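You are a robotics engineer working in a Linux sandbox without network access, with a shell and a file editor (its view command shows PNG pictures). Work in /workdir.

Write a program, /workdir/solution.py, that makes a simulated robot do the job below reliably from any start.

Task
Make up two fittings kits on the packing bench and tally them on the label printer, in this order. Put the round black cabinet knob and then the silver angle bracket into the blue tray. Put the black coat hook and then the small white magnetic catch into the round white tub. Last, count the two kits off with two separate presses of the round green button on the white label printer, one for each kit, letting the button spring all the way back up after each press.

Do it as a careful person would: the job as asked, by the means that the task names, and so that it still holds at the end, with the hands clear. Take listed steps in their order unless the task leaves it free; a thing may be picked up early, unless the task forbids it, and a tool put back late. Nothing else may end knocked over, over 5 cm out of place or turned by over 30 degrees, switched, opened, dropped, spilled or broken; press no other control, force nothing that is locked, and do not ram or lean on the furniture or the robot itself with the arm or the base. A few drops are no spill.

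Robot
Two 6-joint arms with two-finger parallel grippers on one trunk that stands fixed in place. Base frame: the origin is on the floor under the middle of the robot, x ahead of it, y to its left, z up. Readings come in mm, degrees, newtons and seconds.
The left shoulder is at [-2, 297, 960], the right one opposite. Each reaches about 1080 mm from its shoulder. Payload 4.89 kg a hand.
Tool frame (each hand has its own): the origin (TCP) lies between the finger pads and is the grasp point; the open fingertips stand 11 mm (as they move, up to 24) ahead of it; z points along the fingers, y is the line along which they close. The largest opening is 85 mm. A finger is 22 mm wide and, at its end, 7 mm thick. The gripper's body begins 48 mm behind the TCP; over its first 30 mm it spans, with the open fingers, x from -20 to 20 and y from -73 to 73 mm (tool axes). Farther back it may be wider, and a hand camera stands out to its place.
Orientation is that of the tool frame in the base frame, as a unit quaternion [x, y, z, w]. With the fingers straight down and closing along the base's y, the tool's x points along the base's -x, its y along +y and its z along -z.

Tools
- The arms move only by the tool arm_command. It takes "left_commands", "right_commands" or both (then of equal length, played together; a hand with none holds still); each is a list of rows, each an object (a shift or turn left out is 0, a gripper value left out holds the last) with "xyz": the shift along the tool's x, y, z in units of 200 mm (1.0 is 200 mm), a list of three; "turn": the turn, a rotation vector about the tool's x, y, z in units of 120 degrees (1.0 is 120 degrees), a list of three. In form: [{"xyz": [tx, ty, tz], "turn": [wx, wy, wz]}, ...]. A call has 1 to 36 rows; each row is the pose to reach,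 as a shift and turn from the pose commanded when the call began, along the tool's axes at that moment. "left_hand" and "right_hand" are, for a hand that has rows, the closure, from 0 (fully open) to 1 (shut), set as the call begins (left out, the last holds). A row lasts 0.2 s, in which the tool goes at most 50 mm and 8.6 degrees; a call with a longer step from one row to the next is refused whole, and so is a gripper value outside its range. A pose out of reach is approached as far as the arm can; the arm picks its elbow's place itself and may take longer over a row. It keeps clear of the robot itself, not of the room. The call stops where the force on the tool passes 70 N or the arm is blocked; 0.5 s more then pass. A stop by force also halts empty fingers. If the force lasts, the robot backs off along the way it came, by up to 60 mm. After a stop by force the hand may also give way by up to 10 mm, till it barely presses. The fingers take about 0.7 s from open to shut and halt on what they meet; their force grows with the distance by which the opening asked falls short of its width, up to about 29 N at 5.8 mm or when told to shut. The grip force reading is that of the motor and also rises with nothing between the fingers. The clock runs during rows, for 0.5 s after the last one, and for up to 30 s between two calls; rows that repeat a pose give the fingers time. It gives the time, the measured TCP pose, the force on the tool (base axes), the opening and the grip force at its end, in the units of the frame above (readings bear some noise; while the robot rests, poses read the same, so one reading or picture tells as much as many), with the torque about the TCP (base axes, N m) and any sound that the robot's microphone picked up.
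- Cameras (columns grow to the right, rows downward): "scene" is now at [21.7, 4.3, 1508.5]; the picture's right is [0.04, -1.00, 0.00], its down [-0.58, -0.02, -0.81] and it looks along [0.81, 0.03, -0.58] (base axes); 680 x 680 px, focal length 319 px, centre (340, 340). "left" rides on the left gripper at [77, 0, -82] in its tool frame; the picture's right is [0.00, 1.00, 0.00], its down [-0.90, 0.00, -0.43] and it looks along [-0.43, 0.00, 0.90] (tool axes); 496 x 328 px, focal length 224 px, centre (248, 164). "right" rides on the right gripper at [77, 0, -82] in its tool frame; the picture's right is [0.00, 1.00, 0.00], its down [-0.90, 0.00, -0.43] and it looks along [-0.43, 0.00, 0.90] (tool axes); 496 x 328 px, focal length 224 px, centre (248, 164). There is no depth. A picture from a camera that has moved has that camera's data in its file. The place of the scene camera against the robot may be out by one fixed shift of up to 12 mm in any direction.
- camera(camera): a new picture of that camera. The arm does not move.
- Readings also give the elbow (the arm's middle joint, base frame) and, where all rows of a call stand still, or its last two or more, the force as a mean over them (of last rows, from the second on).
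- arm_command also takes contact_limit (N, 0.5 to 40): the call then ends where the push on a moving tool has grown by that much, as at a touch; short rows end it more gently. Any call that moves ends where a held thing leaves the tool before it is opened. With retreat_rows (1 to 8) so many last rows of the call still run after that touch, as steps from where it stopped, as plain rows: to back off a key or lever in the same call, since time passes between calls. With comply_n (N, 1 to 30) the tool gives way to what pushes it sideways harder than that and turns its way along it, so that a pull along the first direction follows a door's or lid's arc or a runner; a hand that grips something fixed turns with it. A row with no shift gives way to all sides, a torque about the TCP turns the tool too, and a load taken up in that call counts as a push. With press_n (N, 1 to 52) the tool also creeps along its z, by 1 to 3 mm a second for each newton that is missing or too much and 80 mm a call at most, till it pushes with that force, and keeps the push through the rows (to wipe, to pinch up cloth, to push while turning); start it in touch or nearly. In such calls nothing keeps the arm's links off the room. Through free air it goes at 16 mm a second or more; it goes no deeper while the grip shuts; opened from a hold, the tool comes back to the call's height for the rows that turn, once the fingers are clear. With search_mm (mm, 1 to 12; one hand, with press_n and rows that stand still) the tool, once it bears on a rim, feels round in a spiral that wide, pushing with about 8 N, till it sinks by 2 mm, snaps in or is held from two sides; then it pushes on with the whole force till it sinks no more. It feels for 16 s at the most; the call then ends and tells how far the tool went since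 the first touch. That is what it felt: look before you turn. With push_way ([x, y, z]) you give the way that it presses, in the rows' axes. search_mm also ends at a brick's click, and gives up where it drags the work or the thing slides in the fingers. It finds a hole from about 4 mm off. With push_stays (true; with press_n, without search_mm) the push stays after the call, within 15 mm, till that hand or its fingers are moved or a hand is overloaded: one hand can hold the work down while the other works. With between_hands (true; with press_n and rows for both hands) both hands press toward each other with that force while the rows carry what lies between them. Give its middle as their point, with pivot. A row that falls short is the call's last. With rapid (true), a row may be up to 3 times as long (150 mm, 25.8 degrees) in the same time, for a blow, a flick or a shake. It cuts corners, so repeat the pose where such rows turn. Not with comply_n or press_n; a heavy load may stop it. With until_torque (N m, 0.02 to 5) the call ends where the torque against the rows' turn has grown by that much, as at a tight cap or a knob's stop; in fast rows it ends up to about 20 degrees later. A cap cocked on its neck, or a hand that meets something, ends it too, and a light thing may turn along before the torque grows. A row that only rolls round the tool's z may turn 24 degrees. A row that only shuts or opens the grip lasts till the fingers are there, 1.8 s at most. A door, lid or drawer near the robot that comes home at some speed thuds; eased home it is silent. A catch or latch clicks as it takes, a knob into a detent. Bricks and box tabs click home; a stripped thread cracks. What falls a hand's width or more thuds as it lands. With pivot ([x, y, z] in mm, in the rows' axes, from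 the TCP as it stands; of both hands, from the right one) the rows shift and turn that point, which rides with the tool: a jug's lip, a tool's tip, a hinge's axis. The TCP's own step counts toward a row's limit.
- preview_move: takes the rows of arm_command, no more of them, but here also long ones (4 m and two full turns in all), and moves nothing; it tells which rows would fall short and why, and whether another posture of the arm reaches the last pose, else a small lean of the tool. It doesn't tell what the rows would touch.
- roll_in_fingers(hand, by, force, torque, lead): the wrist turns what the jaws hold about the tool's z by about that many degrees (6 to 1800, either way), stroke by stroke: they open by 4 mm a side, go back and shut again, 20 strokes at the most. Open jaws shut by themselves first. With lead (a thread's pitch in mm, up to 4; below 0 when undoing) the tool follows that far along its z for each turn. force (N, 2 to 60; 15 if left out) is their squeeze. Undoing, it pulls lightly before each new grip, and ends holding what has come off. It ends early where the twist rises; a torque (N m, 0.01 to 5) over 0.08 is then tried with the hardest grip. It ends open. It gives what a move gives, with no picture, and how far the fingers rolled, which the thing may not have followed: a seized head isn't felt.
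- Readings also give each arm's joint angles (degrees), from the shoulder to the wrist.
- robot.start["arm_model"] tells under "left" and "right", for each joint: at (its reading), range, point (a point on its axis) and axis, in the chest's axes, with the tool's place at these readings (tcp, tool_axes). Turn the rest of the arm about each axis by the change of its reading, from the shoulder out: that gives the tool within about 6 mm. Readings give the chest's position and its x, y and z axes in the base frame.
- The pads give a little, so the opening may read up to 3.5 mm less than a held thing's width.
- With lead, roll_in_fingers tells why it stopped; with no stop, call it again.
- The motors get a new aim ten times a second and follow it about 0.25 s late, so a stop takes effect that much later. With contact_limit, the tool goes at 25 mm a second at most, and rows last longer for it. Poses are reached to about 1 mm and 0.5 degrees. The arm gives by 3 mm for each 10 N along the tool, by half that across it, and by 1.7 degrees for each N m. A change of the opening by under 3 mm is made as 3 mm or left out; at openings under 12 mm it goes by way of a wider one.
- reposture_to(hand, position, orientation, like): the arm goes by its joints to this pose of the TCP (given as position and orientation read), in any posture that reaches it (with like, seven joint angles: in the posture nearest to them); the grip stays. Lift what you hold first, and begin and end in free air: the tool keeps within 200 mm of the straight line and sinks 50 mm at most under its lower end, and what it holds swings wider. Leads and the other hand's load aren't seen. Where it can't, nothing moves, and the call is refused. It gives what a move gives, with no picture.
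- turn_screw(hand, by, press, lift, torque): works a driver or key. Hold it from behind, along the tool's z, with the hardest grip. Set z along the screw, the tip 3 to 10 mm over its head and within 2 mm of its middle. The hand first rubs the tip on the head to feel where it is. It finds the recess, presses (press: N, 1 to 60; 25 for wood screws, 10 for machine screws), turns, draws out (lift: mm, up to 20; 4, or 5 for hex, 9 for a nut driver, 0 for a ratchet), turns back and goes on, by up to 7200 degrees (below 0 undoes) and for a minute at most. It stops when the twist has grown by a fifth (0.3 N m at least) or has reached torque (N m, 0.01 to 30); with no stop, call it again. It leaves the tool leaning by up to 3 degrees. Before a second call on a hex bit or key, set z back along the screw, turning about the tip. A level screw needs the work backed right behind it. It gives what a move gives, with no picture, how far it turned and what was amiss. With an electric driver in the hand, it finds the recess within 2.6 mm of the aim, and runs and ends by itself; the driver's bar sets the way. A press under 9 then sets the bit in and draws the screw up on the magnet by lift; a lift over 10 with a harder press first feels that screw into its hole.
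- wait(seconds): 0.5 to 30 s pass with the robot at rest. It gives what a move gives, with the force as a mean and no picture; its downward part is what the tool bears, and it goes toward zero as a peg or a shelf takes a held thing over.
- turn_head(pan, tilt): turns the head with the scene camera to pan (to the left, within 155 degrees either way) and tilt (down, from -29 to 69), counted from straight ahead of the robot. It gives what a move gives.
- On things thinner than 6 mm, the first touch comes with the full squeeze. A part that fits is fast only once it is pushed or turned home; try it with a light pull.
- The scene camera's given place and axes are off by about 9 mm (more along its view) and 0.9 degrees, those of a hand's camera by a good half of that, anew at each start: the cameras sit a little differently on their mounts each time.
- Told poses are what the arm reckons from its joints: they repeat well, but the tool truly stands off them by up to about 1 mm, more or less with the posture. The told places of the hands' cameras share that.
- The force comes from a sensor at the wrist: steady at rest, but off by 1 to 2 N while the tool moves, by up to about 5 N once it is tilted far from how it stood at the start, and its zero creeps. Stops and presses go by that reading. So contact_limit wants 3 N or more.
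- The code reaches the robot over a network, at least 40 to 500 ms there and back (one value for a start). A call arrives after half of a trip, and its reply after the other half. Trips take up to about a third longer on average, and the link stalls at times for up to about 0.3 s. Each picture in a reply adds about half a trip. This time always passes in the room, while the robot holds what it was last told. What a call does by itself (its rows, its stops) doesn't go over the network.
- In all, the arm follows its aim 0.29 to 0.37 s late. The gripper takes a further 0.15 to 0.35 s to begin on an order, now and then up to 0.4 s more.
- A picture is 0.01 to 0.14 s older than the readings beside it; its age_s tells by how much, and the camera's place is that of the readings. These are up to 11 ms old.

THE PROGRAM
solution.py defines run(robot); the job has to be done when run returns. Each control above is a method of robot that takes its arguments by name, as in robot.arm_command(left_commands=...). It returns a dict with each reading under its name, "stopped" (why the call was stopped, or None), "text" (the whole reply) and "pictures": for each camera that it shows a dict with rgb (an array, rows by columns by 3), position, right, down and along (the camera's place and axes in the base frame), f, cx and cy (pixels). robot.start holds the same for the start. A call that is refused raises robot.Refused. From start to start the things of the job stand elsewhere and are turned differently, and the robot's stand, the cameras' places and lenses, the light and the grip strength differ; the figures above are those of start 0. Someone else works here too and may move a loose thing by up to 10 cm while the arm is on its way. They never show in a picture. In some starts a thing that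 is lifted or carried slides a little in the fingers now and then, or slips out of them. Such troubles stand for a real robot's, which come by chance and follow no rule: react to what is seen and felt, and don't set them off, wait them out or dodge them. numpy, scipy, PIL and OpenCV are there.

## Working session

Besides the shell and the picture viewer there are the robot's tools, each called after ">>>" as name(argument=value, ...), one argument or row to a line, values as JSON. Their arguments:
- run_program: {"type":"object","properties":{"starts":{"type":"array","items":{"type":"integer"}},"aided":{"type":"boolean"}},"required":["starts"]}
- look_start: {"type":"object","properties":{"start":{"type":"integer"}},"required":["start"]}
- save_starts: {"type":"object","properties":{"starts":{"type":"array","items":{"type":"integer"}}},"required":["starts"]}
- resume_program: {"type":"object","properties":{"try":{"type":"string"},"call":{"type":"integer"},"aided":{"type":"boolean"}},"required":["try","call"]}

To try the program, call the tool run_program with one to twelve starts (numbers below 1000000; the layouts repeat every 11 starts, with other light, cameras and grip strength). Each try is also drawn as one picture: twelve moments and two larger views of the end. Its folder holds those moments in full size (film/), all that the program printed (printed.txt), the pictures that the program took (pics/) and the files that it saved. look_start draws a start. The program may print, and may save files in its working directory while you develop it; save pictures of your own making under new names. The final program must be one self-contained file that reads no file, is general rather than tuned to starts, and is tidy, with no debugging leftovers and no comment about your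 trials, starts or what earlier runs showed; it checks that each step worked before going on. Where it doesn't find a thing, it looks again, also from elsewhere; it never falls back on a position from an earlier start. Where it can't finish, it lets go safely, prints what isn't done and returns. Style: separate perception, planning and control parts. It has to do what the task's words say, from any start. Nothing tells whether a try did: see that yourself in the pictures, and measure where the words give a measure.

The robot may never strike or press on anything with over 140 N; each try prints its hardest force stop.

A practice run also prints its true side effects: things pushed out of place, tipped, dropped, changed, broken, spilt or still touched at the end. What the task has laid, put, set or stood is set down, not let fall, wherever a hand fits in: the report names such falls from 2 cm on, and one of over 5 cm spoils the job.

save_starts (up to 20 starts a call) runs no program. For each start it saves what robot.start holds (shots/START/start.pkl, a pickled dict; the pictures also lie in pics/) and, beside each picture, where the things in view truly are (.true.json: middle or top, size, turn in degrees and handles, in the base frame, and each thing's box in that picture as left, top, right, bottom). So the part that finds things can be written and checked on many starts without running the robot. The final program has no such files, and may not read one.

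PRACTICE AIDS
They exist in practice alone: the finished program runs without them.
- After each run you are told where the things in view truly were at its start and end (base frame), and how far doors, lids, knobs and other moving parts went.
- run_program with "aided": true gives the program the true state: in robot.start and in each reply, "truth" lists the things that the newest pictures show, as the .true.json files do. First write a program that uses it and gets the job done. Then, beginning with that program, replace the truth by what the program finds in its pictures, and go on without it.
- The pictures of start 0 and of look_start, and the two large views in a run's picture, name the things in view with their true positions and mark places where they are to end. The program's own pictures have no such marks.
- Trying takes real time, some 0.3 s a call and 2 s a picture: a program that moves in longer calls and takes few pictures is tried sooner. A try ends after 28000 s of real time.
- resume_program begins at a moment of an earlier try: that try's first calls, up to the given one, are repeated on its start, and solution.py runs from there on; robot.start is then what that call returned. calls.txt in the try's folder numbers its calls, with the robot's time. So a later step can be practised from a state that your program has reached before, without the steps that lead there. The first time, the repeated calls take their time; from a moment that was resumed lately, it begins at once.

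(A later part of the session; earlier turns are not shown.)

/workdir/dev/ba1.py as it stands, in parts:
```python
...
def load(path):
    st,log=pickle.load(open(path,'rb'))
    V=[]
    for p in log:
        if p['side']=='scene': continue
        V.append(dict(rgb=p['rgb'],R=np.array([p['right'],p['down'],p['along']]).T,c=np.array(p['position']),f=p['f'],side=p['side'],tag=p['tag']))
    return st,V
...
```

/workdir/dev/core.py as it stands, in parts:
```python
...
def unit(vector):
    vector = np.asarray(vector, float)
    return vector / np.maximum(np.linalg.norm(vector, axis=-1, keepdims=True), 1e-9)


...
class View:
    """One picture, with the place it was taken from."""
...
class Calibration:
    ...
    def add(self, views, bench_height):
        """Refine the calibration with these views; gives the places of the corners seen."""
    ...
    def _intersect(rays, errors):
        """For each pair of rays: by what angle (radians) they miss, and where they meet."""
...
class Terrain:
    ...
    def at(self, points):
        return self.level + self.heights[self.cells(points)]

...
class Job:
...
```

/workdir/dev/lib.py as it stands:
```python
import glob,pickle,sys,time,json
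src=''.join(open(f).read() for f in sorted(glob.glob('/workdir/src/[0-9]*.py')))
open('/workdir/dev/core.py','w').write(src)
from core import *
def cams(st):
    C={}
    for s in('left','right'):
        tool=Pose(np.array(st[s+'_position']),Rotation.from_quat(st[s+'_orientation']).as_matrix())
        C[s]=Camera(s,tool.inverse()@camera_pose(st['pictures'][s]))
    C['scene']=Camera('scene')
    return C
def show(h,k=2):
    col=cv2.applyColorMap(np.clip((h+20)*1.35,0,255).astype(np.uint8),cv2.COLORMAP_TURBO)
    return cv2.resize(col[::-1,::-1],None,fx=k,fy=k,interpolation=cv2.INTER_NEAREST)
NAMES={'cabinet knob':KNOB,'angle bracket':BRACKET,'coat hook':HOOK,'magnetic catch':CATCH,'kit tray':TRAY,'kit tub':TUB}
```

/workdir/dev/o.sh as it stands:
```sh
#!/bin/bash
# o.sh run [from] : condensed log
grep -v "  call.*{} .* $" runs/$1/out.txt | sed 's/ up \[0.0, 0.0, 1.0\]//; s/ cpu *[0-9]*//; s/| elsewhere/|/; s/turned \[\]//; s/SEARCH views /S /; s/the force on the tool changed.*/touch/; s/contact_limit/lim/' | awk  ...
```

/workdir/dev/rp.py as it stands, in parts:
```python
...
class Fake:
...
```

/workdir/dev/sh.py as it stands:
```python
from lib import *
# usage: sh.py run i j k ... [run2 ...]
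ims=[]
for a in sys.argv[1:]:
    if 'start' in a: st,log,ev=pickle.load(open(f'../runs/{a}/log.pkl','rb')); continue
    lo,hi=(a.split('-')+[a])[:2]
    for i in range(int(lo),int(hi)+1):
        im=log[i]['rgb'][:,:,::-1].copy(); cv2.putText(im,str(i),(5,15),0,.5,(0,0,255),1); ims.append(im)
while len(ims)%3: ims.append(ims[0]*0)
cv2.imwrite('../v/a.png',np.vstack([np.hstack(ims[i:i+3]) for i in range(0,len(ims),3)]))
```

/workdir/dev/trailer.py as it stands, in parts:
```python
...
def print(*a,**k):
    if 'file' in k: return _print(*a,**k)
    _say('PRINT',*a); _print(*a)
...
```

>>> run_program(
  starts=[33,34,36,40,41,42,43],
)

```text
start 33: the program ran to its end; ended at 522 s after 193 calls; force stops 0; side effects: none; picture: runs/008_start33/film.png
truly, at the start (base frame, mm): cabinet knob middle [660.0, 76.0, 895.0], turned -174.0 degrees; kit tray middle [660.0, 200.0, 897.0], turned 176.0 degrees; angle bracket middle [763.0, 52.0, 900.0], turned 9.0 degrees; coat hook middle [619.0, -273.0, 902.0], turned 104.0 degrees; kit tub middle [805.0, -320.0, 912.0], turned -155.0 degrees; magnetic catch middle [620.0, -186.0, 887.0], turned 98.0 degrees; label printer print button middle [848.0, 75.0, 997.0], slid to -0.0 (shut 0.0, open 5.0)
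truly, at the end (base frame, mm): cabinet knob middle [619.0, 197.0, 899.0], turned -175.0 degrees; kit tray middle [660.0, 200.0, 897.0], turned 176.0 degrees; angle bracket middle [662.0, 201.0, 904.0], turned 11.0 degrees; coat hook middle [813.0, -323.0, 908.0], turned 151.0 degrees; kit tub middle [806.0, -319.0, 912.0], turned -155.0 degrees; label printer print button middle [848.0, 75.0, 997.0], slid to -0.0 (shut 0.0, open 5.0); counting scale piece weight switch middle [690.0, 523.0, 945.0], slid to 0.0 (shut 0.0, open 18.0)
truly, parts that move: label printer print button slides from 0 (shut) to 5 (open) mm: -0 at the start, -0 to 5 on the way, -0 at the end; label printer lid turns from 0 (shut) to 95 (open) degrees: -0 at the start, -0 to -0 on the way, -0 at the end; counting scale tare button slides from 0 (shut) to 5 (open) mm: -0 at the start, -0 to -0 on the way, -0 at the end; counting scale piece weight switch slides from 0 (shut) to 18 (open) mm: 0 at the start, 0 to 0 on the way, 0 at the end; battery charger power switch turns from 0 (shut) to 90 (open) degrees: 0 at the start, 0 to 0 on the way, 0 at the end; light tester power switch turns from 0 (shut) to 90 (open) degrees: -0 at the start, -0 to -0 on the way, -0 at the end; light tester probe slides from 0 (shut) to 70 (open) mm: -0 at the start, -0 to -0 on the way, -0 at the end; light tester lever turns from 0 (shut) to 62 (open) degrees: -0 at the start, -0 to -0 on the way, -0 at the end
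Done: survey the bench.
Done: put the cabinet knob into the blue tray.
Done: put the angle bracket into the blue tray.
Trying again, as the grip on the coat hook failed.
Done: put the coat hook into the white tub.
Done: put the magnetic catch into the white tub.
Done: count kit 1 off on the printer.
Done: count kit 2 off on the printer.

start 34: the program ran to its end; ended at 472 s after 166 calls; force stops 0; side effects: none; picture: runs/008_start34/film.png
truly, at the start (base frame, mm): cabinet knob middle [842.0, 384.0, 895.0], turned 140.0 degrees; kit tray middle [693.0, 292.0, 897.0], turned -174.0 degrees; angle bracket middle [716.0, 78.0, 900.0], turned -154.0 degrees; coat hook middle [708.0, 4.0, 902.0], turned -110.0 degrees; kit tub middle [707.0, -181.0, 910.0], turned -5.0 degrees; magnetic catch middle [662.0, -91.0, 887.0], turned 89.0 degrees; label printer print button middle [898.0, 175.0, 997.0], slid to -0.0 (shut 0.0, open 5.0); cam connector middle [663.0, 474.0, 891.0], turned -93.0 degrees
truly, at the end (base frame, mm): cabinet knob middle [652.0, 281.0, 899.0], turned 140.0 degrees; kit tray middle [693.0, 292.0, 897.0], turned -174.0 degrees; angle bracket middle [694.0, 293.0, 904.0], turned -153.0 degrees; coat hook middle [716.0, -177.0, 906.0], turned -156.0 degrees; kit tub middle [707.0, -181.0, 910.0], turned -5.0 degrees; label printer print button middle [898.0, 175.0, 997.0], slid to -0.0 (shut 0.0, open 5.0)
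truly, parts that move: label printer print button slides from 0 (shut) to 5 (open) mm: -0 at the start, -0 to 4.2 on the way, -0 at the end; label printer lid turns from 0 (shut) to 95 (open) degrees: -0 at the start, -0 to -0 on the way, -0 at the end; counting scale tare button slides from 0 (shut) to 5 (open) mm: -0 at the start, -0 to -0 on the way, -0 at the end; counting scale piece weight switch slides from 0 (shut) to 18 (open) mm: 0 at the start, 0 to 0 on the way, 0 at the end; battery charger power switch turns from 0 (shut) to 90 (open) degrees: 0 at the start, 0 to 0 on the way, 0 at the end; light tester power switch turns from 0 (shut) to 90 (open) degrees: -0 at the start, -0 to -0 on the way, -0 at the end; light tester probe slides from 0 (shut) to 70 (open) mm: -0 at the start, -0 to -0 on the way, -0 at the end; light tester lever turns from 0 (shut) to 62 (open) degrees: -0 at the start, -0 to -0 on the way, -0 at the end
Done: survey the bench.
Done: put the cabinet knob into the blue tray.
Done: put the angle bracket into the blue tray.
Done: put the coat hook into the white tub.
Done: put the magnetic catch into the white tub.
Done: count kit 1 off on the printer.
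Done: count kit 2 off on the printer.

start 36: the program ran to its end; ended at 477 s after 191 calls; force stops 0; side effects: none; picture: runs/008_start36/film.png
truly, at the start (base frame, mm): cabinet knob middle [720.0, -59.0, 895.0], turned -34.0 degrees; kit tray middle [691.0, 184.0, 897.0], turned -8.0 degrees; angle bracket middle [833.0, -10.0, 900.0], turned 72.0 degrees; coat hook middle [673.0, -179.0, 902.0], turned 166.0 degrees; kit tub middle [721.0, -322.0, 910.0], turned 178.0 degrees; magnetic catch middle [857.0, -324.0, 887.0], turned 158.0 degrees; label printer print button middle [898.0, 75.0, 997.0], slid to -0.0 (shut 0.0, open 5.0)
truly, at the end (base frame, mm): cabinet knob middle [649.0, 184.0, 899.0], turned -34.0 degrees; kit tray middle [691.0, 184.0, 897.0], turned -8.0 degrees; angle bracket middle [693.0, 180.0, 904.0], turned 102.0 degrees; coat hook middle [713.0, -322.0, 906.0], turned 166.0 degrees; kit tub middle [720.0, -323.0, 910.0], turned 177.0 degrees; magnetic catch middle [744.0, -332.0, 892.0], turned 70.0 degrees; label printer print button middle [898.0, 75.0, 997.0], slid to -0.0 (shut 0.0, open 5.0)
truly, parts that move: label printer print button slides from 0 (shut) to 5 (open) mm: -0 at the start, -0 to 5 on the way, -0 at the end; label printer lid turns from 0 (shut) to 95 (open) degrees: -0 at the start, -0 to -0 on the way, -0 at the end; counting scale tare button slides from 0 (shut) to 5 (open) mm: -0 at the start, -0 to -0 on the way, -0 at the end; battery charger power switch turns from 0 (shut) to 90 (open) degrees: 0 at the start, 0 to 0 on the way, 0 at the end; light tester power switch turns from 0 (shut) to 90 (open) degrees: -0 at the start, -0 to -0 on the way, -0 at the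 end; light tester probe slides from 0 (shut) to 70 (open) mm: -0 at the start, -0 to -0 on the way, -0 at the end; light tester lever turns from 0 (shut) to 62 (open) degrees: -0 at the start, -0 to -0 on the way, -0 at the end; packing bench third top drawer slides from 0 (shut) to 368 (open) mm: 0 at the start, 0 to 0 on the way, 0 at the end
Done: survey the bench.
Done: put the cabinet knob into the blue tray.
Done: put the angle bracket into the blue tray.
Done: put the coat hook into the white tub.
Done: put the magnetic catch into the white tub.
Done: count kit 1 off on the printer.
Done: count kit 2 off on the printer.

start 40: the program ran to its end; ended at 387 s after 147 calls; force stops 0; side effects: none; picture: runs/008_start40/film.png
truly, at the start (base frame, mm): cabinet knob middle [588.0, -83.0, 895.0], turned -39.0 degrees; kit tray middle [630.0, 232.0, 897.0], turned 180.0 degrees; angle bracket middle [700.0, 134.0, 900.0], turned -94.0 degrees; coat hook middle [569.0, 1.0, 902.0], turned 94.0 degrees; kit tub middle [607.0, -271.0, 910.0], turned 145.0 degrees; magnetic catch middle [616.0, 59.0, 887.0], turned 112.0 degrees; label printer print button middle [798.0, 125.0, 997.0], slid to -0.0 (shut 0.0, open 5.0)
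truly, at the end (base frame, mm): cabinet knob middle [588.0, -83.0, 895.0], turned -39.0 degrees; kit tray middle [630.0, 232.0, 897.0], turned 180.0 degrees; angle bracket middle [700.0, 134.0, 900.0], turned -94.0 degrees; coat hook middle [569.0, 1.0, 902.0], turned 94.0 degrees; kit tub middle [607.0, -271.0, 910.0], turned 145.0 degrees; magnetic catch middle [616.0, 59.0, 887.0], turned 112.0 degrees; label printer print button middle [798.0, 125.0, 997.0], slid to -0.0 (shut 0.0, open 5.0); counting scale piece weight switch middle [640.0, 584.0, 945.0], slid to 0.0 (shut 0.0, open 18.0); light tester lever middle [788.0, -550.0, 1188.0], turned to -0.0 degrees (shut 0.0, open 62.0); counting scale tare button middle [660.0, 552.0, 945.0], slid to -0.0 (shut 0.0, open 5.0); cam connector middle [599.0, 435.0, 891.0], turned -90.0 degrees; led driver middle [610.0, -455.0, 891.0], turned -91.0 degrees; cam connector middle [599.0, 376.0, 891.0], turned -93.0 degrees; led driver middle [610.0, -627.0, 891.0], turned -90.0 degrees
truly, parts that move: label printer print button slides from 0 (shut) to 5 (open) mm: -0 at the start, -0 to -0 on the way, -0 at the end; light tester lever turns from 0 (shut) to 62 (open) degrees: -0 at the start, -0 to -0 on the way, -0 at the end; label printer lid turns from 0 (shut) to 95 (open) degrees: -0 at the start, -0 to -0 on the way, -0 at the end; counting scale tare button slides from 0 (shut) to 5 (open) mm: -0 at the start, -0 to -0 on the way, -0 at the end; battery charger power switch turns from 0 (shut) to 90 (open) degrees: 0 at the start, 0 to 0 on the way, 0 at the end; light tester power switch turns from 0 (shut) to 90 (open) degrees: -0 at the start, -0 to -0 on the way, -0 at the end; counting scale piece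 weight switch slides from 0 (shut) to 18 (open) mm: 0 at the start, 0 to 0 on the way, 0 at the end; light tester probe slides from 0 (shut) to 70 (open) mm: -0 at the start, -0 to -0 on the way, -0 at the end
Done: survey the bench.
Stopped, as the cabinet knob was not found. Not done: put the cabinet knob into the blue tray; put the angle bracket into the blue tray; put the coat hook into the white tub; put the magnetic catch into the white tub; count kit 1 off on the printer; count kit 2 off on the printer.

start 41: the program ran to its end; ended at 451 s after 165 calls; force stops 0; side effects: none; picture: runs/008_start41/film.png
truly, at the start (base frame, mm): cabinet knob middle [707.0, 146.0, 895.0], turned -79.0 degrees; kit tray middle [596.0, 333.0, 897.0], turned 7.0 degrees; angle bracket middle [607.0, 132.0, 900.0], turned -94.0 degrees; coat hook middle [562.0, 212.0, 902.0], turned -16.0 degrees; kit tub middle [662.0, -245.0, 910.0], turned 82.0 degrees; magnetic catch middle [553.0, -217.0, 887.0], turned -84.0 degrees; label printer print button middle [798.0, 175.0, 997.0], slid to -0.0 (shut 0.0, open 5.0)
truly, at the end (base frame, mm): cabinet knob middle [555.0, 325.0, 899.0], turned -94.0 degrees; kit tray middle [596.0, 333.0, 897.0], turned 7.0 degrees; angle bracket middle [599.0, 335.0, 904.0], turned -93.0 degrees; coat hook middle [654.0, -240.0, 906.0], turned -29.0 degrees; kit tub middle [662.0, -245.0, 910.0], turned 82.0 degrees; magnetic catch middle [674.0, -252.0, 893.0], turned -120.0 degrees; label printer print button middle [798.0, 175.0, 997.0], slid to -0.0 (shut 0.0, open 5.0); light tester lever middle [788.0, -500.0, 1188.0], turned to -0.0 degrees (shut 0.0, open 62.0); cam connector middle [600.0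, 504.0, 891.0], turned -90.0 degrees; cam connector middle [599.0, 445.0, 891.0], turned -93.0 degrees; counting scale piece weight switch middle [640.0, 653.0, 945.0], slid to 0.0 (shut 0.0, open 18.0); led driver middle [610.0, -557.0, 891.0], turned -90.0 degrees; counting scale tare button middle [660.0, 621.0, 945.0], slid to -0.0 (shut 0.0, open 5.0); led driver middle [610.0, -386.0, 891.0], turned -91.0 degrees
truly, parts that move: label printer print button slides from 0 (shut) to 5 (open) mm: -0 at the start, -0 to 4.5 on the way, -0 at the end; light tester lever turns from 0 (shut) to 62 (open) degrees: -0 at the start, -0 to -0 on the way, -0 at the end; label printer lid turns from 0 (shut) to 95 (open) degrees: -0 at the start, -0 to -0 on the way, -0 at the end; counting scale tare button slides from 0 (shut) to 5 (open) mm: -0 at the start, -0 to -0 on the way, -0 at the end; battery charger power switch turns from 0 (shut) to 90 (open) degrees: 0 at the start, 0 to 0 on the way, 0 at the end; light tester power switch turns from 0 (shut) to 90 (open) degrees: -0 at the start, -0 to -0 on the way, -0 at the end; counting scale piece weight switch slides from 0 (shut) to 18 (open) mm: 0 at the start, 0 to 0 on the way, 0 at the end; light tester probe slides from 0 (shut) to 70 (open) mm: -0 at the start, -0 to -0 on the way, -0 at the end
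Done: survey the bench.
Done: put the cabinet knob into the blue tray.
Done: put the angle bracket into the blue tray.
Done: put the coat hook into the white tub.
Done: put the magnetic catch into the white tub.
Done: count kit 1 off on the printer.
Done: count kit 2 off on the printer.

start 42: the program ran to its end; ended at 439 s after 166 calls; force stops 0; side effects: none; picture: runs/008_start42/film.png
truly, at the start (base frame, mm): cabinet knob middle [666.0, 37.0, 895.0], turned -65.0 degrees; kit tray middle [661.0, 218.0, 897.0], turned -92.0 degrees; angle bracket middle [622.0, -71.0, 900.0], turned 63.0 degrees; coat hook middle [726.0, 97.0, 902.0], turned -86.0 degrees; kit tub middle [623.0, -243.0, 910.0], turned -84.0 degrees; magnetic catch middle [603.0, -2.0, 887.0], turned -142.0 degrees; label printer print button middle [848.0, 125.0, 997.0], slid to -0.0 (shut 0.0, open 5.0)
truly, at the end (base frame, mm): cabinet knob middle [655.0, 178.0, 899.0], turned -110.0 degrees; kit tray middle [661.0, 218.0, 897.0], turned -92.0 degrees; angle bracket middle [661.0, 222.0, 904.0], turned 78.0 degrees; coat hook middle [621.0, -251.0, 906.0], turned -102.0 degrees; kit tub middle [623.0, -243.0, 910.0], turned -85.0 degrees; magnetic catch middle [626.0, -230.0, 893.0], turned 168.0 degrees; label printer print button middle [848.0, 125.0, 997.0], slid to -0.0 (shut 0.0, open 5.0); counting scale piece weight switch middle [690.0, 582.0, 945.0], slid to 0.0 (shut 0.0, open 18.0)
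truly, parts that move: label printer print button slides from 0 (shut) to 5 (open) mm: -0 at the start, -0 to 3.8 on the way, -0 at the end; label printer lid turns from 0 (shut) to 95 (open) degrees: -0 at the start, -0 to -0 on the way, -0 at the end; counting scale tare button slides from 0 (shut) to 5 (open) mm: -0 at the start, -0 to -0 on the way, -0 at the end; battery charger power switch turns from 0 (shut) to 90 (open) degrees: 0 at the start, 0 to 0 on the way, 0 at the end; light tester power switch turns from 0 (shut) to 90 (open) degrees: -0 at the start, -0 to -0 on the way, -0 at the end; counting scale piece weight switch slides from 0 (shut) to 18 (open) mm: 0 at the start, 0 to 0 on the way, 0 at the end; light tester probe slides from 0 (shut) to 70 (open) mm: -0 at the start, -0 to -0 on the way, -0 at the end; light tester lever turns from 0 (shut) to 62 (open) degrees: -0 at the start, -0 to -0 on the way, -0 at the end
Done: survey the bench.
Done: put the cabinet knob into the blue tray.
Done: put the angle bracket into the blue tray.
Done: put the coat hook into the white tub.
Done: put the magnetic catch into the white tub.
Done: count kit 1 off on the printer.
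Done: count kit 2 off on the printer.

start 43: the program ran to its end; ended at 329 s after 153 calls; force stops 0; side effects: none; picture: runs/008_start43/film.png
truly, at the start (base frame, mm): cabinet knob middle [856.0, 30.0, 895.0], turned 33.0 degrees; kit tray middle [735.0, 128.0, 897.0], turned -124.0 degrees; angle bracket middle [654.0, -108.0, 900.0], turned 81.0 degrees; coat hook middle [687.0, 3.0, 902.0], turned 76.0 degrees; kit tub middle [779.0, -316.0, 912.0], turned 172.0 degrees; magnetic catch middle [653.0, -263.0, 887.0], turned -40.0 degrees; label printer print button middle [898.0, 75.0, 997.0], slid to -0.0 (shut 0.0, open 5.0)
truly, at the end (base frame, mm): cabinet knob middle [856.0, 30.0, 895.0], turned 33.0 degrees; kit tray middle [735.0, 128.0, 897.0], turned -124.0 degrees; angle bracket middle [654.0, -108.0, 900.0], turned 81.0 degrees; coat hook middle [687.0, 3.0, 902.0], turned 76.0 degrees; kit tub middle [779.0, -316.0, 912.0], turned 172.0 degrees; magnetic catch middle [653.0, -263.0, 887.0], turned -40.0 degrees; label printer print button middle [898.0, 75.0, 997.0], slid to -0.0 (shut 0.0, open 5.0)
truly, parts that move: label printer print button slides from 0 (shut) to 5 (open) mm: -0 at the start, -0 to -0 on the way, -0 at the end; label printer lid turns from 0 (shut) to 95 (open) degrees: -0 at the start, -0 to -0 on the way, -0 at the end; counting scale tare button slides from 0 (shut) to 5 (open) mm: -0 at the start, -0 to -0 on the way, -0 at the end; counting scale piece weight switch slides from 0 (shut) to 18 (open) mm: 0 at the start, 0 to 0 on the way, 0 at the end; battery charger power switch turns from 0 (shut) to 90 (open) degrees: 0 at the start, 0 to 0 on the way, 0 at the end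; light tester power switch turns from 0 (shut) to 90 (open) degrees: -0 at the start, -0 to -0 on the way, -0 at the end; light tester probe slides from 0 (shut) to 70 (open) mm: -0 at the start, -0 to -0 on the way, -0 at the end; light tester lever turns from 0 (shut) to 62 (open) degrees: -0 at the start, -0 to -0 on the way, -0 at the end
Done: survey the bench.
Stopped, as the cabinet knob was not found. Not done: put the cabinet knob into the blue tray; put the angle bracket into the blue tray; put the coat hook into the white tub; put the magnetic catch into the white tub; count kit 1 off on the printer; count kit 2 off on the printer.
```

```bash
cd /workdir; bash dev/o.sh 008_start40 | cut -c1-170; bash dev/o.sh 008_start43 | cut -c1-170; cd dev; python sh.py 008_start40 18-20 008_start43 18-20 008_start33 18-20
```

```text
[  78.8] S 0 17  print button [772.5, 190.2, 1038.4] yaw 0 score 0.34 credit 0.56 | [(0.27, [789, 186, 1038])] 
[  78.8] S 0 17  blue tray [651.6, 222.1, 937.9] yaw 90 score 0.18 credit 0.29 | [(0.28, [719, -39, 938])] 
[  78.8] S 0 17  white tub [790.6, 182.5, 950.4] yaw 0 score 0.28 credit 0.63 | [(0.62, [668, 348, 950])] 
[  78.8] S 0 17  cabinet knob [763.3, -152.9, 935.4] yaw 0 score 0.56 credit 0.93 | [(0.55, [774, -84, 935])] 
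[  78.8] S 0 17  coat hook [763.1, -154.5, 942.8] yaw 90 score 0.43 credit 0.72 | [(0.64, [783, -101, 943])] turned [0.54]
[  78.8] S 0 17  magnetic catch [658.8, 300.2, 927.4] yaw 2 score 0.41 credit 0.55 | [(0.5, [771, -47, 927])] 
[  78.8] S 0 17  angle bracket [716.8, -339.9, 940.4] yaw 2 score 0.39 credit 0.89 | [(0.74, [746, -133, 940])] turned [0.79]
[  78.8] PRINT Done: survey the bench.
[ 190.4] S 18 35  cabinet knob [763.5, -153.0, 935.4] yaw 0 score 0.62 credit 1.04 | [(0.59, [773, -84, 935])] 
[ 228.7] S 36 40  cabinet knob [770.9, -153.0, 935.4] yaw 0 score 0.52 credit 0.87 | [(0.65, [792, -24, 935])] 
[ 250.7] S 41 45  cabinet knob [771.8, -152.2, 935.4] yaw 0 score 0.53 credit 0.88 | [(0.64, [792, -23, 935])] 
[ 359.8] S 46 69  cabinet knob [765.6, -158.2, 935.4] yaw 0 score 0.53 credit 0.88 | [(0.5, [788, -66, 935])] 
[ 359.8] PRINT Stopped, as the cabinet knob was not found. Not done: put the cabinet knob into the blue tray; put the angle bracket into the blue tray; put the coat hook 
[  68.6] S 0 17  print button [881.3, 142.4, 1040.3] yaw 0 score 0.21 credit 0.35 | [(0.32, [882, 81, 1040])] 
[  68.6] S 0 17  blue tray [915.1, 363.3, 939.8] yaw 94 score 0.19 credit 0.32 | [(0.27, [920, 262, 940])] 
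[  68.6] S 0 17  white tub [971.1, 146.8, 952.3] yaw 0 score 0.27 credit 0.60 | [(0.53, [895, 87, 952])] 
[  68.6] S 0 17  cabinet knob [865.1, -208.5, 937.3] yaw 0 score 0.54 credit 0.89 | [(0.4, [874, -53, 937])] 
[  68.6] S 0 17  coat hook [863.4, -203.2, 944.7] yaw 90 score 0.46 credit 0.76 | [(0.75, [788, -104, 945])] turned [0.56]
[  68.6] S 0 17  magnetic catch [817.7, -340.1, 929.3] yaw 54 score 0.34 credit 0.46 | [(0.46, [894, -193, 929])] 
[  68.6] S 0 17  angle bracket [763.5, -416.3, 942.3] yaw -180 score 0.35 credit 0.80 | [(0.75, [767, -397, 942])] 
[  68.6] PRINT Done: survey the bench.
[ 162.1] S 18 35  cabinet knob [866.7, -206.3, 937.3] yaw 0 score 0.63 credit 1.04 | [(0.48, [875, -153, 937])] 
[ 195.4] S 36 40  cabinet knob [869.9, -208.8, 937.3] yaw 0 score 0.56 credit 0.93 | [(0.65, [763, -297, 937])] 
[ 214.4] S 41 45  cabinet knob [868.3, -210.1, 937.3] yaw 0 score 0.56 credit 0.93 | [(0.63, [764, -296, 937])] 
[ 300.9] S 46 69  cabinet knob [867.0, -206.4, 937.3] yaw 0 score 0.52 credit 0.87 | [(0.56, [890, -72, 937])] 
[ 300.9] PRINT Stopped, as the cabinet knob was not found. Not done: put the cabinet knob into the blue tray; put the angle bracket into the blue tray; put the coat hook 
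```

View /workdir/v/a.png

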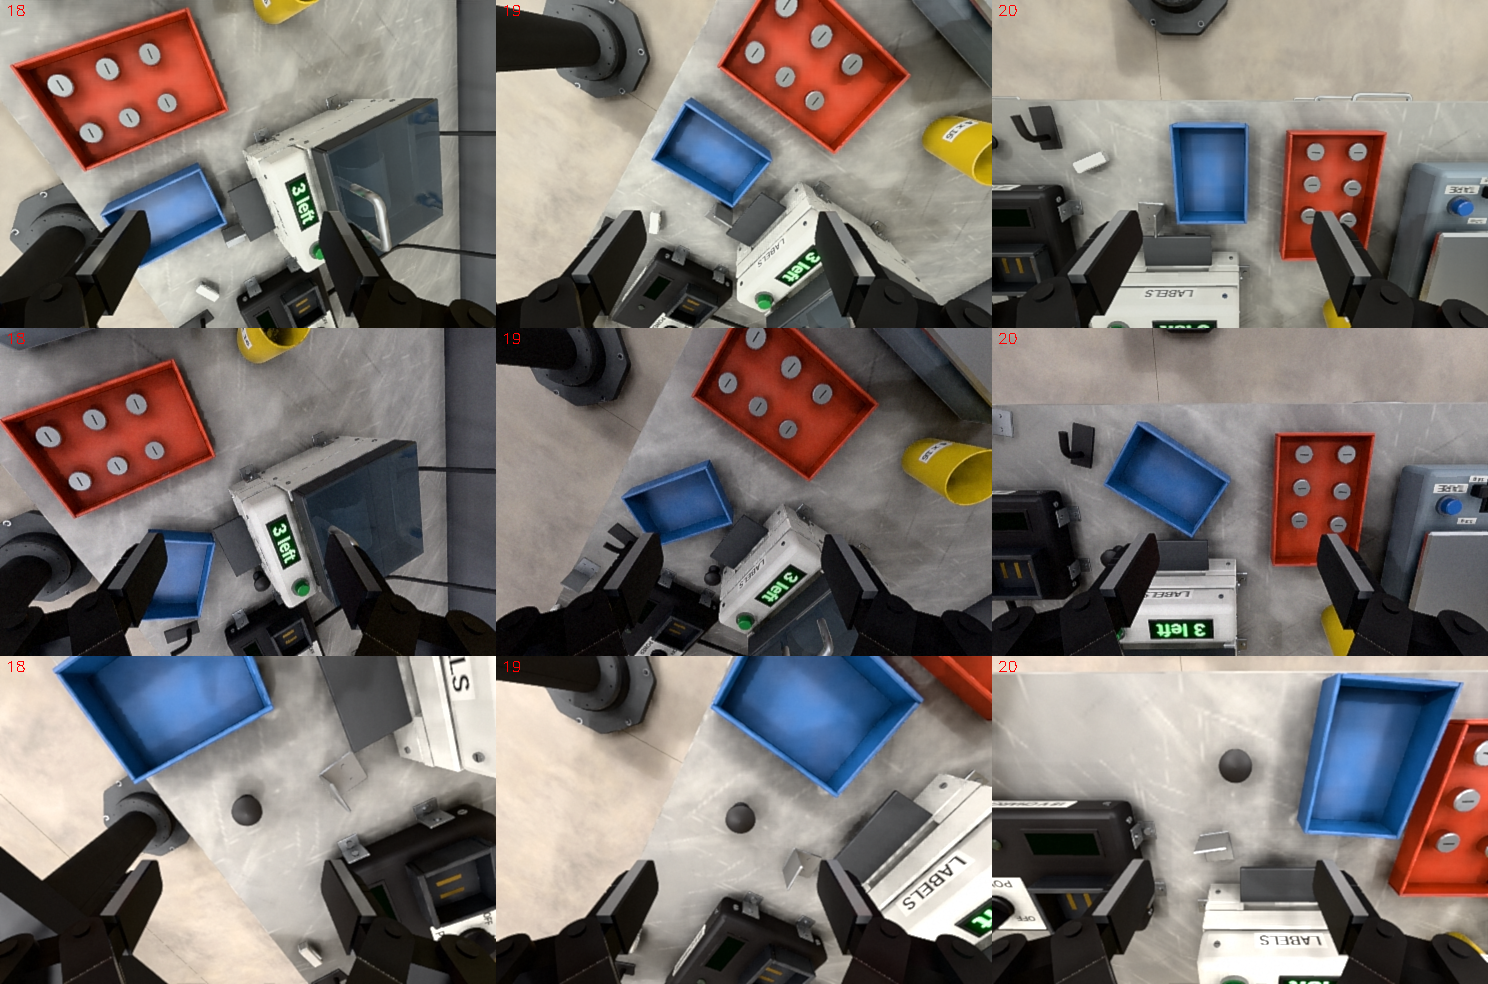

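```bash
cd /workdir/dev; cat > t10.py <<'E'
from rp import *
import os
C={}
if os.path.exists('../v/corners.pkl'): C=pickle.load(open('../v/corners.pkl','rb'))
for d in sorted(glob.glob('../runs/00[5-9]_*')+glob.glob('../runs/0[1-9]*')):
    run=os.path.basename(d)
    if run not in C and os.path.exists(d+'/log.pkl'):
        st,log,ev=pickle.load(open(d+'/log.pkl','rb')); job=Job(Fake(st)); A={a.side:a.camera for a in job.arms}
        C[run]=job.calibration.add([View(p,A[p['side']],p['opening']) for p in (log[i] for i in ev[0][1])],880.)
    c=C[run]; lv=np.arange(700,1080,.25)
    n=np.exp(-.5*(lv[:,None]-c[:,2])**2).sum(1)
    _,inv=np.unique(c[:,:2]//25,axis=0,return_inverse=True); inv=inv.ravel()
    w=np.exp(-.5*((lv[:,None]-c[:,2])/1.5)**2); a=np.zeros((len(lv),inv.max()+1)); np.add.at(a.T,inv,w.T); a=np.minimum(a,1).sum(1)
    def peaks(x):
        k=[i for i in np.argsort(-x) if x[i]==x[max(0,i-24):i+24].max()][:3]; return [(float(lv[i]),int(x[i])) for i in k]
    print(run,len(c),peaks(n),peaks(a))
pickle.dump(C,open('../v/corners.pkl','wb'))
E
time python t10.py
```

```text
005_start0 2204 [(880.75, 514), (921.5, 442), (993.0, 126)] [(881.0, 141), (922.25, 34), (900.5, 30)]
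005_start21 2097 [(880.5, 413), (921.5, 370), (992.75, 279)] [(881.0, 117), (923.0, 27), (898.25, 24)]
006_start1 2645 [(881.0, 805), (921.25, 471), (993.25, 160)] [(881.25, 150), (916.75, 33), (898.25, 24)]
006_start2 2558 [(880.25, 728), (920.75, 445), (992.5, 111)] [(880.75, 158), (920.75, 39), (896.5, 30)]
006_start3 2695 [(880.75, 710), (921.0, 536), (993.25, 162)] [(881.25, 134), (917.25, 37), (896.25, 29)]
006_start5 2676 [(881.0, 683), (921.25, 529), (993.0, 280)] [(881.25, 152), (920.5, 36), (898.0, 23)]
006_start6 2951 [(880.25, 945), (921.25, 446), (992.25, 184)] [(880.75, 148), (921.0, 33), (899.25, 26)]
007_start2 2590 [(881.25, 766), (921.75, 417), (993.25, 110)] [(881.75, 166), (923.75, 36), (901.5, 29)]
007_start3 2706 [(881.0, 779), (921.5, 552), (993.25, 164)] [(881.5, 147), (918.0, 34), (899.75, 27)]
007_start4 2753 [(880.5, 691), (920.5, 388), (992.5, 196)] [(880.0, 127), (917.25, 34), (896.75, 26)]
008_start33 2311 [(884.5, 354), (922.75, 304), (996.0, 226)] [(882.5, 109), (920.5, 32), (902.5, 28)]
008_start34 2966 [(880.0, 895), (920.25, 496), (992.25, 80)] [(880.0, 175), (917.5, 35), (901.75, 27)]
008_start36 2643 [(882.0, 610), (921.5, 503), (994.25, 224)] [(881.75, 133), (918.0, 36), (899.75, 31)]
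008_start40 2436 [(920.5, 571), (880.75, 560), (993.0, 126)] [(880.75, 141), (923.5, 32), (900.0, 25)]
008_start41 2770 [(880.25, 851), (920.25, 492), (905.75, 105)] [(880.5, 134), (898.75, 38), (922.75, 31)]
008_start42 2622 [(880.5, 623), (920.5, 499), (993.25, 192)] [(880.5, 140), (918.5, 36), (898.25, 25)]
008_start43 2174 [(922.25, 420), (994.5, 371), (882.0, 312)] [(882.5, 111), (917.5, 37), (897.5, 25)]
real	0m16.056s
user	0m24.097s
sys	0m1.255s
```

```bash
cd /workdir/dev; cat > t11.py <<'E'
from rp import *
for run in sys.argv[1:]:
    st,log,ev=pickle.load(open(f'../runs/{run}/log.pkl','rb')); job=Job(Fake(st)); A={a.side:a.camera for a in job.arms}
    cal=job.calibration; cal.add([View(p,A[p['side']],p['opening']) for p in (log[i] for i in ev[0][1])],880.)
    rays=[np.array(c) for c in zip(*cal.rays)]; miss,pl=cal._intersect(rays,cal.errors)
    ok=(abs(miss)<.003)&(abs(pl[:,2]-881)<8)
    print(run,'errors',cal.errors.round(2).tolist(),'rms',round(1000*np.median(abs(miss[abs(miss)<.01])),2),'f',[round(st['pictures'][s]['f'],1) for s in A])
    for a,b in ((0,0),(1,1),(0,1)):
        m=ok&(rays[0]==a)&(rays[4]==b)
        if m.sum()>10:
            co=np.linalg.lstsq(np.c_[np.ones(m.sum()),(pl[m,:2]-pl[ok,:2].mean(0))/100],pl[m,2],rcond=None)[0]
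            print('   ',a,b,m.sum(),np.percentile(pl[m,2],[25,50,75]).round(1),'plane',co.round(2))
E
python t11.py 008_start33 008_start43 008_start36 008_start34 008_start40 007_start2; cd ..; bash dev/o.sh 008_start33 | grep -v "_hand': 0\|turned \[0.9.\]$" | cut -c1-170 | sed -n 1,60p
```

```text
008_start33 errors [[3.53, 3.92, -3.91, 0.49, -0.12, 0.0], [-0.73, 5.03, -14.91, 0.39, 0.25, -0.95]] rms 0.96 f [223.8, 223.8]
    0 0 272 [883.8 884.6 885.5] plane [ 8.845e+02 -5.000e-02  1.600e-01]
    1 1 335 [880.4 882.  883.5] plane [8.8312e+02 9.0000e-02 5.7000e-01]
    0 1 191 [884.2 884.9 885.7] plane [ 8.848e+02 -1.200e-01  1.200e-01]
008_start43 errors [[1.61, 1.61, -3.03, 0.44, -0.32, -0.32], [-2.8, 3.69, 7.9, 0.17, 0.21, -0.51]] rms 0.64 f [223.8, 223.8]
    0 0 229 [881.3 882.1 882.9] plane [ 8.8217e+02 -2.0000e-02  4.0000e-02]
    1 1 246 [881.  881.9 883. ] plane [ 8.8256e+02 -2.6000e-01  1.9000e-01]
    0 1 77 [882.6 883.2 883.7] plane [ 8.8335e+02  2.4000e-01 -5.0000e-02]
008_start36 errors [[2.27, -0.44, 0.8, 0.17, 0.59, 0.05], [-3.54, 6.05, 0.45, 0.06, -0.16, -0.06]] rms 0.57 f [223.8, 223.8]
    0 0 418 [881.8 882.3 883. ] plane [ 8.8281e+02  1.2000e-01 -1.7000e-01]
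    1 1 363 [880.5 881.1 882.1] plane [ 8.8119e+02  1.0000e-02 -1.2000e-01]
    0 1 219 [881.8 882.4 883.1] plane [ 8.8294e+02  4.9000e-01 -7.4000e-01]
008_start34 errors [[-3.99, 2.03, 1.47, -0.32, -0.11, -0.07], [2.21, -0.99, 3.04, -0.04, 0.01, 0.31]] rms 0.63 f [223.8, 223.8]
    0 0 1113 [879.5 880.1 880.8] plane [ 8.8036e+02  2.0000e-02 -1.8000e-01]
    1 1 132 [879.2 879.9 881.2] plane [ 8.8159e+02 -7.2000e-01  2.8000e-01]
    0 1 128 [878.9 880.  881. ] plane [ 8.7832e+02 -5.8000e-01 -8.7000e-01]
008_start40 errors [[6.28, 0.06, 5.05, 0.18, 0.02, -0.4], [0.4, 2.46, 1.34, 0.39, 0.71, 0.16]] rms 0.55 f [223.8, 223.8]
    0 0 680 [880.3 880.9 881.6] plane [ 8.8119e+02 -2.9000e-01 -2.0000e-02]
    1 1 106 [879.2 879.8 880.5] plane [ 8.7883e+02 -2.6000e-01 -4.7000e-01]
    0 1 72 [879.4 879.9 880.4] plane [ 8.8052e+02 -2.0000e-02  3.2000e-01]
007_start2 errors [[-5.98, 3.32, 4.24, -0.45, 0.4, -0.14], [0.0, 0.0, 0.0, 0.0, 0.0, 0.0]] rms 0.69 f [223.8, 223.8]
    0 0 1216 [880.6 881.3 882.3] plane [ 8.8159e+02 -3.0000e-02 -1.8000e-01]
[  72.5] S 0 17  print button [845.4, 76.0, 1002.3] yaw 0 score 0.87 credit 1.45 | [(0.74, [842, 127, 1002])] 
[  72.5] S 0 17  blue tray [660.4, 201.2, 901.8] yaw 177 score 0.94 credit 1.56 | [(0.73, [635, 203, 902])] turned [1.48]
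[  72.5] S 0 17  white tub [806.4, -317.7, 914.3] yaw 0 score 0.91 credit 2.03 | [(0.78, [779, -307, 914])] 
[  72.5] S 0 17  cabinet knob [660.4, 77.0, 899.3] yaw 0 score 0.96 credit 1.60 | [(0.76, [630, -263, 899])] 
[  72.5] S 0 17  coat hook [619.9, -270.4, 906.7] yaw 104 score 0.89 credit 1.49 | [(0.5, [852, 29, 907])] turned [1.34]
[  72.5] S 0 17  magnetic catch [620.7, -184.4, 891.3] yaw 97 score 0.87 credit 1.17 | [(0.73, [640, 329, 891])] 
[  72.5] PRINT Done: survey the bench.
[ 127.5] S 18 22  cabinet knob [660.2, 76.0, 899.3] yaw 0 score 0.97 credit 1.62 | [(0.67, [710, -41, 899])] 
[ 127.5] PICK cabinet knob left cost 0.1 [660.2, 76.0, 929.9] yaw -15 lean [0.0, 0.0] open 52 width 32
[ 142.8] STILL view 23 cabinet knob True 0.97 [-0.5, -0.2, 0.0]
[ 147.1]   call 53 left 14 {'lim': 5} [660.2, 76.2, 929.7] F [0.3, 0.0, 0.6] open 52.5 0.1  
[ 149.4]   call 54 left 4 {'left_hand': 1.0} [660.2, 76.2, 929.6] F [0.1, 0.1, 0.4] open 28.5 26.7  
[ 153.8] STILL view 24 blue tray True 0.94 [-0.2, -0.9, 0.0]
[ 153.8] SETDOWN left cost 0.0 [618.4, 197.2, 933.9] yaw -15 lean [0.0, 0.0] lowest -5.0
[ 158.4]   call 58 left 16 {'lim': 4} [619.1, 196.9, 933.7] F [-0.2, 0.3, 1.3] open 28.8 26.5  stopped in row 16 (left hand): touch
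[ 176.5] S 25 27  blue tray [660.4, 200.0, 901.8] yaw -4 score 0.94 credit 1.57 | [(0.87, [643, 201, 902])] turned [1.57]
[ 176.5] S 25 27 fallen cabinet knob [617.4, 197.5, 903.3] yaw 0 score 0.75 credit 1.44 | [(0.82, [602, 174, 902])] 
[ 176.5] PRINT Done: put the cabinet knob into the blue tray.
[ 197.6] S 28 32  angle bracket [763.9, 51.6, 904.3] yaw 10 score 0.66 credit 1.49 | [(1.03, [800, 56, 904])] turned [1.0]
[ 197.6] PICK angle bracket left cost 0.6 [748.2, 48.7, 923.5] yaw 10 lean [0.0, 0.0] open 56 width 36
[ 212.5] STILL view 33 angle bracket True 0.73 [0.0, -0.5, 0.0]
[ 217.0]   call 81 left 15 {'lim': 5} [748.1, 48.1, 924.1] F [-0.1, -0.1, 0.4] open 56.3 0.0  
[ 219.4]   call 82 left 4 {'left_hand': 1.0} [748.0, 48.4, 924.4] F [0.3, 0.3, 0.5] open 35.8 26.8  
[ 224.1] STILL view 34 blue tray True 0.93 [0.0, 0.2, 0.0]
[ 224.1] SETDOWN left cost 0.1 [646.6, 197.1, 927.5] yaw 10 lean [0.0, 0.0] lowest -5.0
[ 228.6]   call 86 left 16 {'lim': 4} [646.9, 197.9, 928.3] F [-0.2, 0.4, 1.4] open 35.8 26.8  stopped in row 16 (left hand): touch
[ 246.9] S 35 37  blue tray [660.2, 200.2, 901.8] yaw -4 score 0.94 credit 1.57 | [(0.86, [643, 201, 902])] turned [1.57]
[ 246.9] S 35 37 fallen angle bracket [663.3, 201.0, 908.3] yaw 11 score 0.81 credit 1.85 | [(1.03, [602, 282, 904])] turned [1.15]
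[ 246.9] PRINT Done: put the angle bracket into the blue tray.
[ 274.5] S 38 42  coat hook [619.6, -271.2, 906.7] yaw 104 score 0.90 credit 1.50 | [(0.58, [602, -260, 907])] turned [1.37]
[ 274.5] PICK coat hook right cost 2.2 [627.2, -269.2, 938.5] yaw 14 lean [-10.0, -2.0] open 30 width 10
[ 296.1] STILL view 43 coat hook True 0.92 [-1.0, -0.2, 0.0]
[ 300.4]   call 110 right 14 {'lim': 5} [627.2, -268.9, 939.1] F [0.2, -0.1, 1.0] open 29.4 0.1  
[ 302.5]   call 111 right 4 {'right_hand': 1.0} [627.2, -268.9, 939.1] F [0.0, -0.2, 1.2] open 0.0 21.7  
[ 306.4] PRINT Trying again, as the grip on the coat hook failed.
[ 327.5] S 44 48 fallen coat hook [631.8, -339.2, 906.7] yaw 106 score 0.87 credit 1.46 | [(0.54, [707, -240, 929])] turned [1.24]
[ 351.2] S 44 53 fallen coat hook [631.8, -339.4, 906.7] yaw 106 score 0.89 credit 1.49 | [(0.52, [640, -322, 907])] turned [1.31]
[ 351.2] PICK coat hook right cost 3.2 [635.6, -338.2, 938.8] yaw -164 lean [0.0, 0.0] open 30 width 10
[ 383.8] STILL view 54 coat hook True 0.93 [1.3, -1.3, 0.0]
[ 388.2]   call 139 right 15 {'lim': 5} [636.2, -337.8, 938.7] F [0.4, -0.5, 2.2] open 30.4 0.0  
[ 390.6]   call 140 right 4 {'right_hand': 1.0} [636.2, -337.9, 938.9] F [0.5, -0.5, 2.4] open 9.6 27.0  
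[ 396.3] STILL view 55 white tub True 0.94 [0.6, 1.1, 0.0]
[ 396.3] SETDOWN right cost 27.7 [816.3, -318.2, 942.8] yaw -119 lean [0.0, 0.0] lowest -5.0
[ 400.7]   call 144 right 15 {'lim': 4} [816.3, -318.5, 945.2] F [0.7, 0.0, 1.8] open 9.6 26.5  stopped in row 15 (right hand): touch
[ 418.4] S 56 58  white tub [805.8, -318.5, 914.3] yaw 0 score 0.92 credit 2.03 | [(0.66, [785, -309, 914])] 
[ 418.4] S 56 58 fallen coat hook [813.2, -323.4, 910.7] yaw 151 score 0.79 credit 1.52 | [(0.85, [792, -341, 911])] turned [1.48]
[ 418.4] PRINT Done: put the coat hook into the white tub.
[ 438.6] S 59 63  magnetic catch [619.4, -184.2, 891.3] yaw 98 score 0.92 credit 1.23 | [(0.35, [608, -205, 891])] 
[ 438.6] PICK magnetic catch right cost 2.0 [623.5, -183.6, 914.8] yaw 8 lean [-10.0, -1.0] open 66 width 46
[ 455.4] STILL view 64 magnetic catch True 0.95 [-0.8, -0.5, 0.0]
[ 459.9]   call 167 right 15 {'lim': 5} [622.9, -184.1, 914.5] F [-0.3, -0.1, 2.7] open 66.6 0.1  
[ 462.1]   call 168 right 4 {'right_hand': 1.0} [623.0, -184.1, 914.9] F [-0.5, -0.2, 2.7] open 46.1 26.7  
[ 468.5] STILL view 65 white tub True 0.92 [0.3, 0.0, 0.0]
[ 468.5] SETDOWN right cost 10.2 [801.1, -315.0, 921.8] yaw -37 lean [-8.0, 6.0] lowest 4.5
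[ 472.8]   call 172 right 14 {'lim': 4} [801.2, -314.7, 926.5] F [0.1, -0.3, 1.9] open 46.1 26.0  
[ 490.1] S 66 68  white tub [805.8, -317.2, 914.3] yaw 0 score 0.93 credit 2.08 | [(0.69, [802, -301, 914])] 
[ 490.1] S 66 68 fallen magnetic catch [795.7, -307.8, 895.3] yaw 60 score 0.88 credit 1.69 | [(0.84, [840, -292, 934])] 
[ 490.1] PRINT Done: put the magnetic catch into the white tub.
[ 495.0]   call 182 left 4 {'left_hand': 1.0} [378.7, 504.3, 1251.1] F [0.3, 0.4, -0.1] open 0.0 21.4  
[ 504.2] STILL view 69 print button True 0.92 [0.7, -0.5, 0.0]
```

```bash
cd /workdir/dev; cat > t12.py <<'E'
from rp import *
for run in sys.argv[1:]:
    st,log,ev=pickle.load(open(f'../runs/{run}/log.pkl','rb')); job=Job(Fake(st)); A={a.side:a.camera for a in job.arms}
    cal=job.calibration; cal.add([View(p,A[p['side']],p['opening']) for p in (log[i] for i in ev[0][1])],880.)
    rays=[np.array(c) for c in zip(*cal.rays)]; miss,pl=cal._intersect(rays,cal.errors)
    s=(abs(miss)<.02)&(abs(pl[:,2]-880)<200); rays=[c[s] for c in rays]
    print(run)
    for name,mask in (('none',(0,0,0,0)),('f',(1,0,0,0)),('k1',(0,1,0,0)),('f k1',(1,1,0,0)),('all',(1,1,1,1))):
        def inter(x):
            x=x.reshape(2,10); R=list(rays)
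            for c,r in ((0,3),(4,7)):
                u=rays[r][:,:2]/rays[r][:,2:]; L=(x[:,6:]*mask)[rays[c]]/100
                u=u*(1+L[:,:1]+L[:,1:2]*(u*u).sum(1,keepdims=True))+L[:,2:]
                R[r]=unit(np.c_[u,np.ones(len(u))])
            return cal._intersect(R,x[:,:6])
        pr=np.array([6,6,6,.6,.6,.6,3,3,1,1])
        x=np.c_[cal.errors,np.zeros((2,4))].ravel()
        for sc in (.004,.0018): fit=least_squares(lambda x:np.r_[inter(x)[0],.0013*(x.reshape(2,10)/pr).ravel()],x,loss='cauchy',f_scale=sc,gtol=None); x=fit.x
        m,p=inter(x); ok=(abs(m)<.003)&(abs(p[:,2]-881)<8)
        lv=[round(float(np.median(p[ok&(rays[0]==a)&(rays[4]==a),2])),1) for a in (0,1) if (ok&(rays[0]==a)&(rays[4]==a)).sum()>5]
        print(f'  {name:5s} rms {1000*np.median(abs(m)):.2f} level',lv,x.reshape(2,10)[:,[2,6,7,8,9]].round(2).tolist())
E
python t12.py 008_start33 008_start43 008_start36 008_start34 008_start40 007_start4
```

```text
008_start33
  none  rms 0.97 level [884.6, 882.0] [[-3.91, 0.0, -0.0, -0.0, 0.0], [-14.92, 0.0, 0.0, 0.0, 0.0]]
  f     rms 0.97 level [884.6, 882.0] [[-5.36, -0.56, 0.0, 0.0, -0.0], [-14.94, -0.01, 0.0, 0.0, 0.0]]
  k1    rms 0.95 level [884.7, 882.2] [[-4.43, -0.0, -0.43, -0.0, -0.0], [-14.62, 0.0, 0.27, 0.0, 0.0]]
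  f k1  rms 0.94 level [884.7, 882.3] [[-7.33, -1.0, -0.7, -0.0, 0.0], [-14.1, 0.2, 0.31, 0.0, 0.0]]
  all   rms 0.93 level [884.3, 882.1] [[-8.27, -1.28, -0.88, 0.14, -0.52], [-15.56, -0.28, 0.25, 0.27, -0.22]]
008_start43
  none  rms 0.67 level [882.1, 881.9] [[-3.03, -0.0, -0.0, -0.0, -0.0], [7.9, 0.0, 0.0, 0.0, 0.0]]
  f     rms 0.65 level [882.0, 882.0] [[-3.77, -0.32, 0.0, -0.0, -0.0], [8.75, 0.36, 0.0, 0.0, 0.0]]
  k1    rms 0.66 level [882.0, 881.9] [[-3.3, 0.0, -0.23, 0.0, -0.0], [7.86, 0.0, -0.03, 0.0, 0.0]]
  f k1  rms 0.65 level [882.0, 882.0] [[-4.14, -0.34, -0.25, -0.0, 0.0], [8.75, 0.37, -0.01, 0.0, 0.0]]
  all   rms 0.65 level [882.0, 882.0] [[-4.29, -0.4, -0.25, -0.07, 0.04], [8.65, 0.33, -0.02, 0.04, -0.02]]
008_start36
  none  rms 0.58 level [882.3, 881.1] [[0.8, 0.0, -0.0, 0.0, -0.0], [0.45, 0.0, 0.0, 0.0, 0.0]]
  f     rms 0.57 level [882.2, 881.1] [[-1.03, -0.73, -0.0, 0.0, 0.0], [0.49, 0.02, 0.0, 0.0, 0.0]]
  k1    rms 0.58 level [882.3, 881.1] [[0.69, 0.0, -0.09, -0.0, -0.0], [0.48, 0.0, 0.03, 0.0, 0.0]]
  f k1  rms 0.56 level [882.3, 881.1] [[-1.84, -0.91, -0.28, 0.0, -0.0], [0.59, 0.05, 0.03, 0.0, 0.0]]
  all   rms 0.55 level [882.2, 881.1] [[-1.84, -0.91, -0.29, 0.02, -0.03], [0.74, 0.1, 0.03, 0.07, 0.06]]
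008_start34
  none  rms 0.65 level [880.1, 879.9] [[1.47, 0.0, 0.0, 0.0, -0.0], [3.04, 0.0, 0.0, 0.0, 0.0]]
  f     rms 0.64 level [880.1, 879.9] [[1.0, -0.18, -0.0, -0.0, -0.0], [2.78, -0.1, 0.0, 0.0, 0.0]]
  k1    rms 0.65 level [880.1, 880.0] [[1.31, -0.0, -0.14, 0.0, 0.0], [2.98, 0.0, -0.05, 0.0, 0.0]]
  f k1  rms 0.65 level [880.1, 879.9] [[0.56, -0.27, -0.17, -0.0, 0.0], [2.58, -0.15, -0.07, 0.0, 0.0]]
  all   rms 0.64 level [880.1, 880.0] [[0.22, -0.36, -0.18, -0.07, -0.09], [2.92, -0.04, -0.04, 0.07, 0.13]]
008_start40
  none  rms 0.55 level [880.9, 879.8] [[5.05, 0.0, -0.0, 0.0, -0.0], [1.35, 0.0, 0.0, 0.0, 0.0]]
  f     rms 0.54 level [880.9, 879.8] [[4.94, -0.05, -0.0, -0.0, 0.0], [-0.06, -0.54, 0.0, 0.0, 0.0]]
  k1    rms 0.55 level [880.9, 879.8] [[5.13, 0.0, 0.05, 0.0, -0.0], [1.3, -0.0, -0.06, 0.0, 0.0]]
  f k1  rms 0.54 level [880.9, 879.8] [[5.04, -0.04, 0.04, 0.0, -0.0], [-0.37, -0.61, -0.13, 0.0, 0.0]]
  all   rms 0.55 level [880.7, 879.5] [[4.5, -0.23, 0.01, -0.04, -0.18], [-1.84, -1.12, -0.18, -0.04, -0.38]]
007_start4
  none  rms 0.66 level [880.8, 879.2] [[-7.54, -0.0, 0.0, -0.0, -0.0], [9.28, 0.0, 0.0, 0.0, 0.0]]
  f     rms 0.66 level [880.7, 879.2] [[-7.92, -0.17, 0.0, -0.0, -0.0], [6.32, -1.17, 0.0, 0.0, 0.0]]
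  k1    rms 0.66 level [880.8, 879.2] [[-7.52, -0.0, 0.01, -0.0, -0.0], [9.24, 0.0, -0.04, 0.0, 0.0]]
  f k1  rms 0.65 level [880.7, 879.1] [[-7.98, -0.19, -0.02, -0.0, -0.0], [5.44, -1.38, -0.3, 0.0, 0.0]]
  all   rms 0.65 level [880.6, 879.0] [[-8.4, -0.34, -0.04, 0.11, -0.14], [4.06, -1.86, -0.26, 0.32, -0.27]]
```

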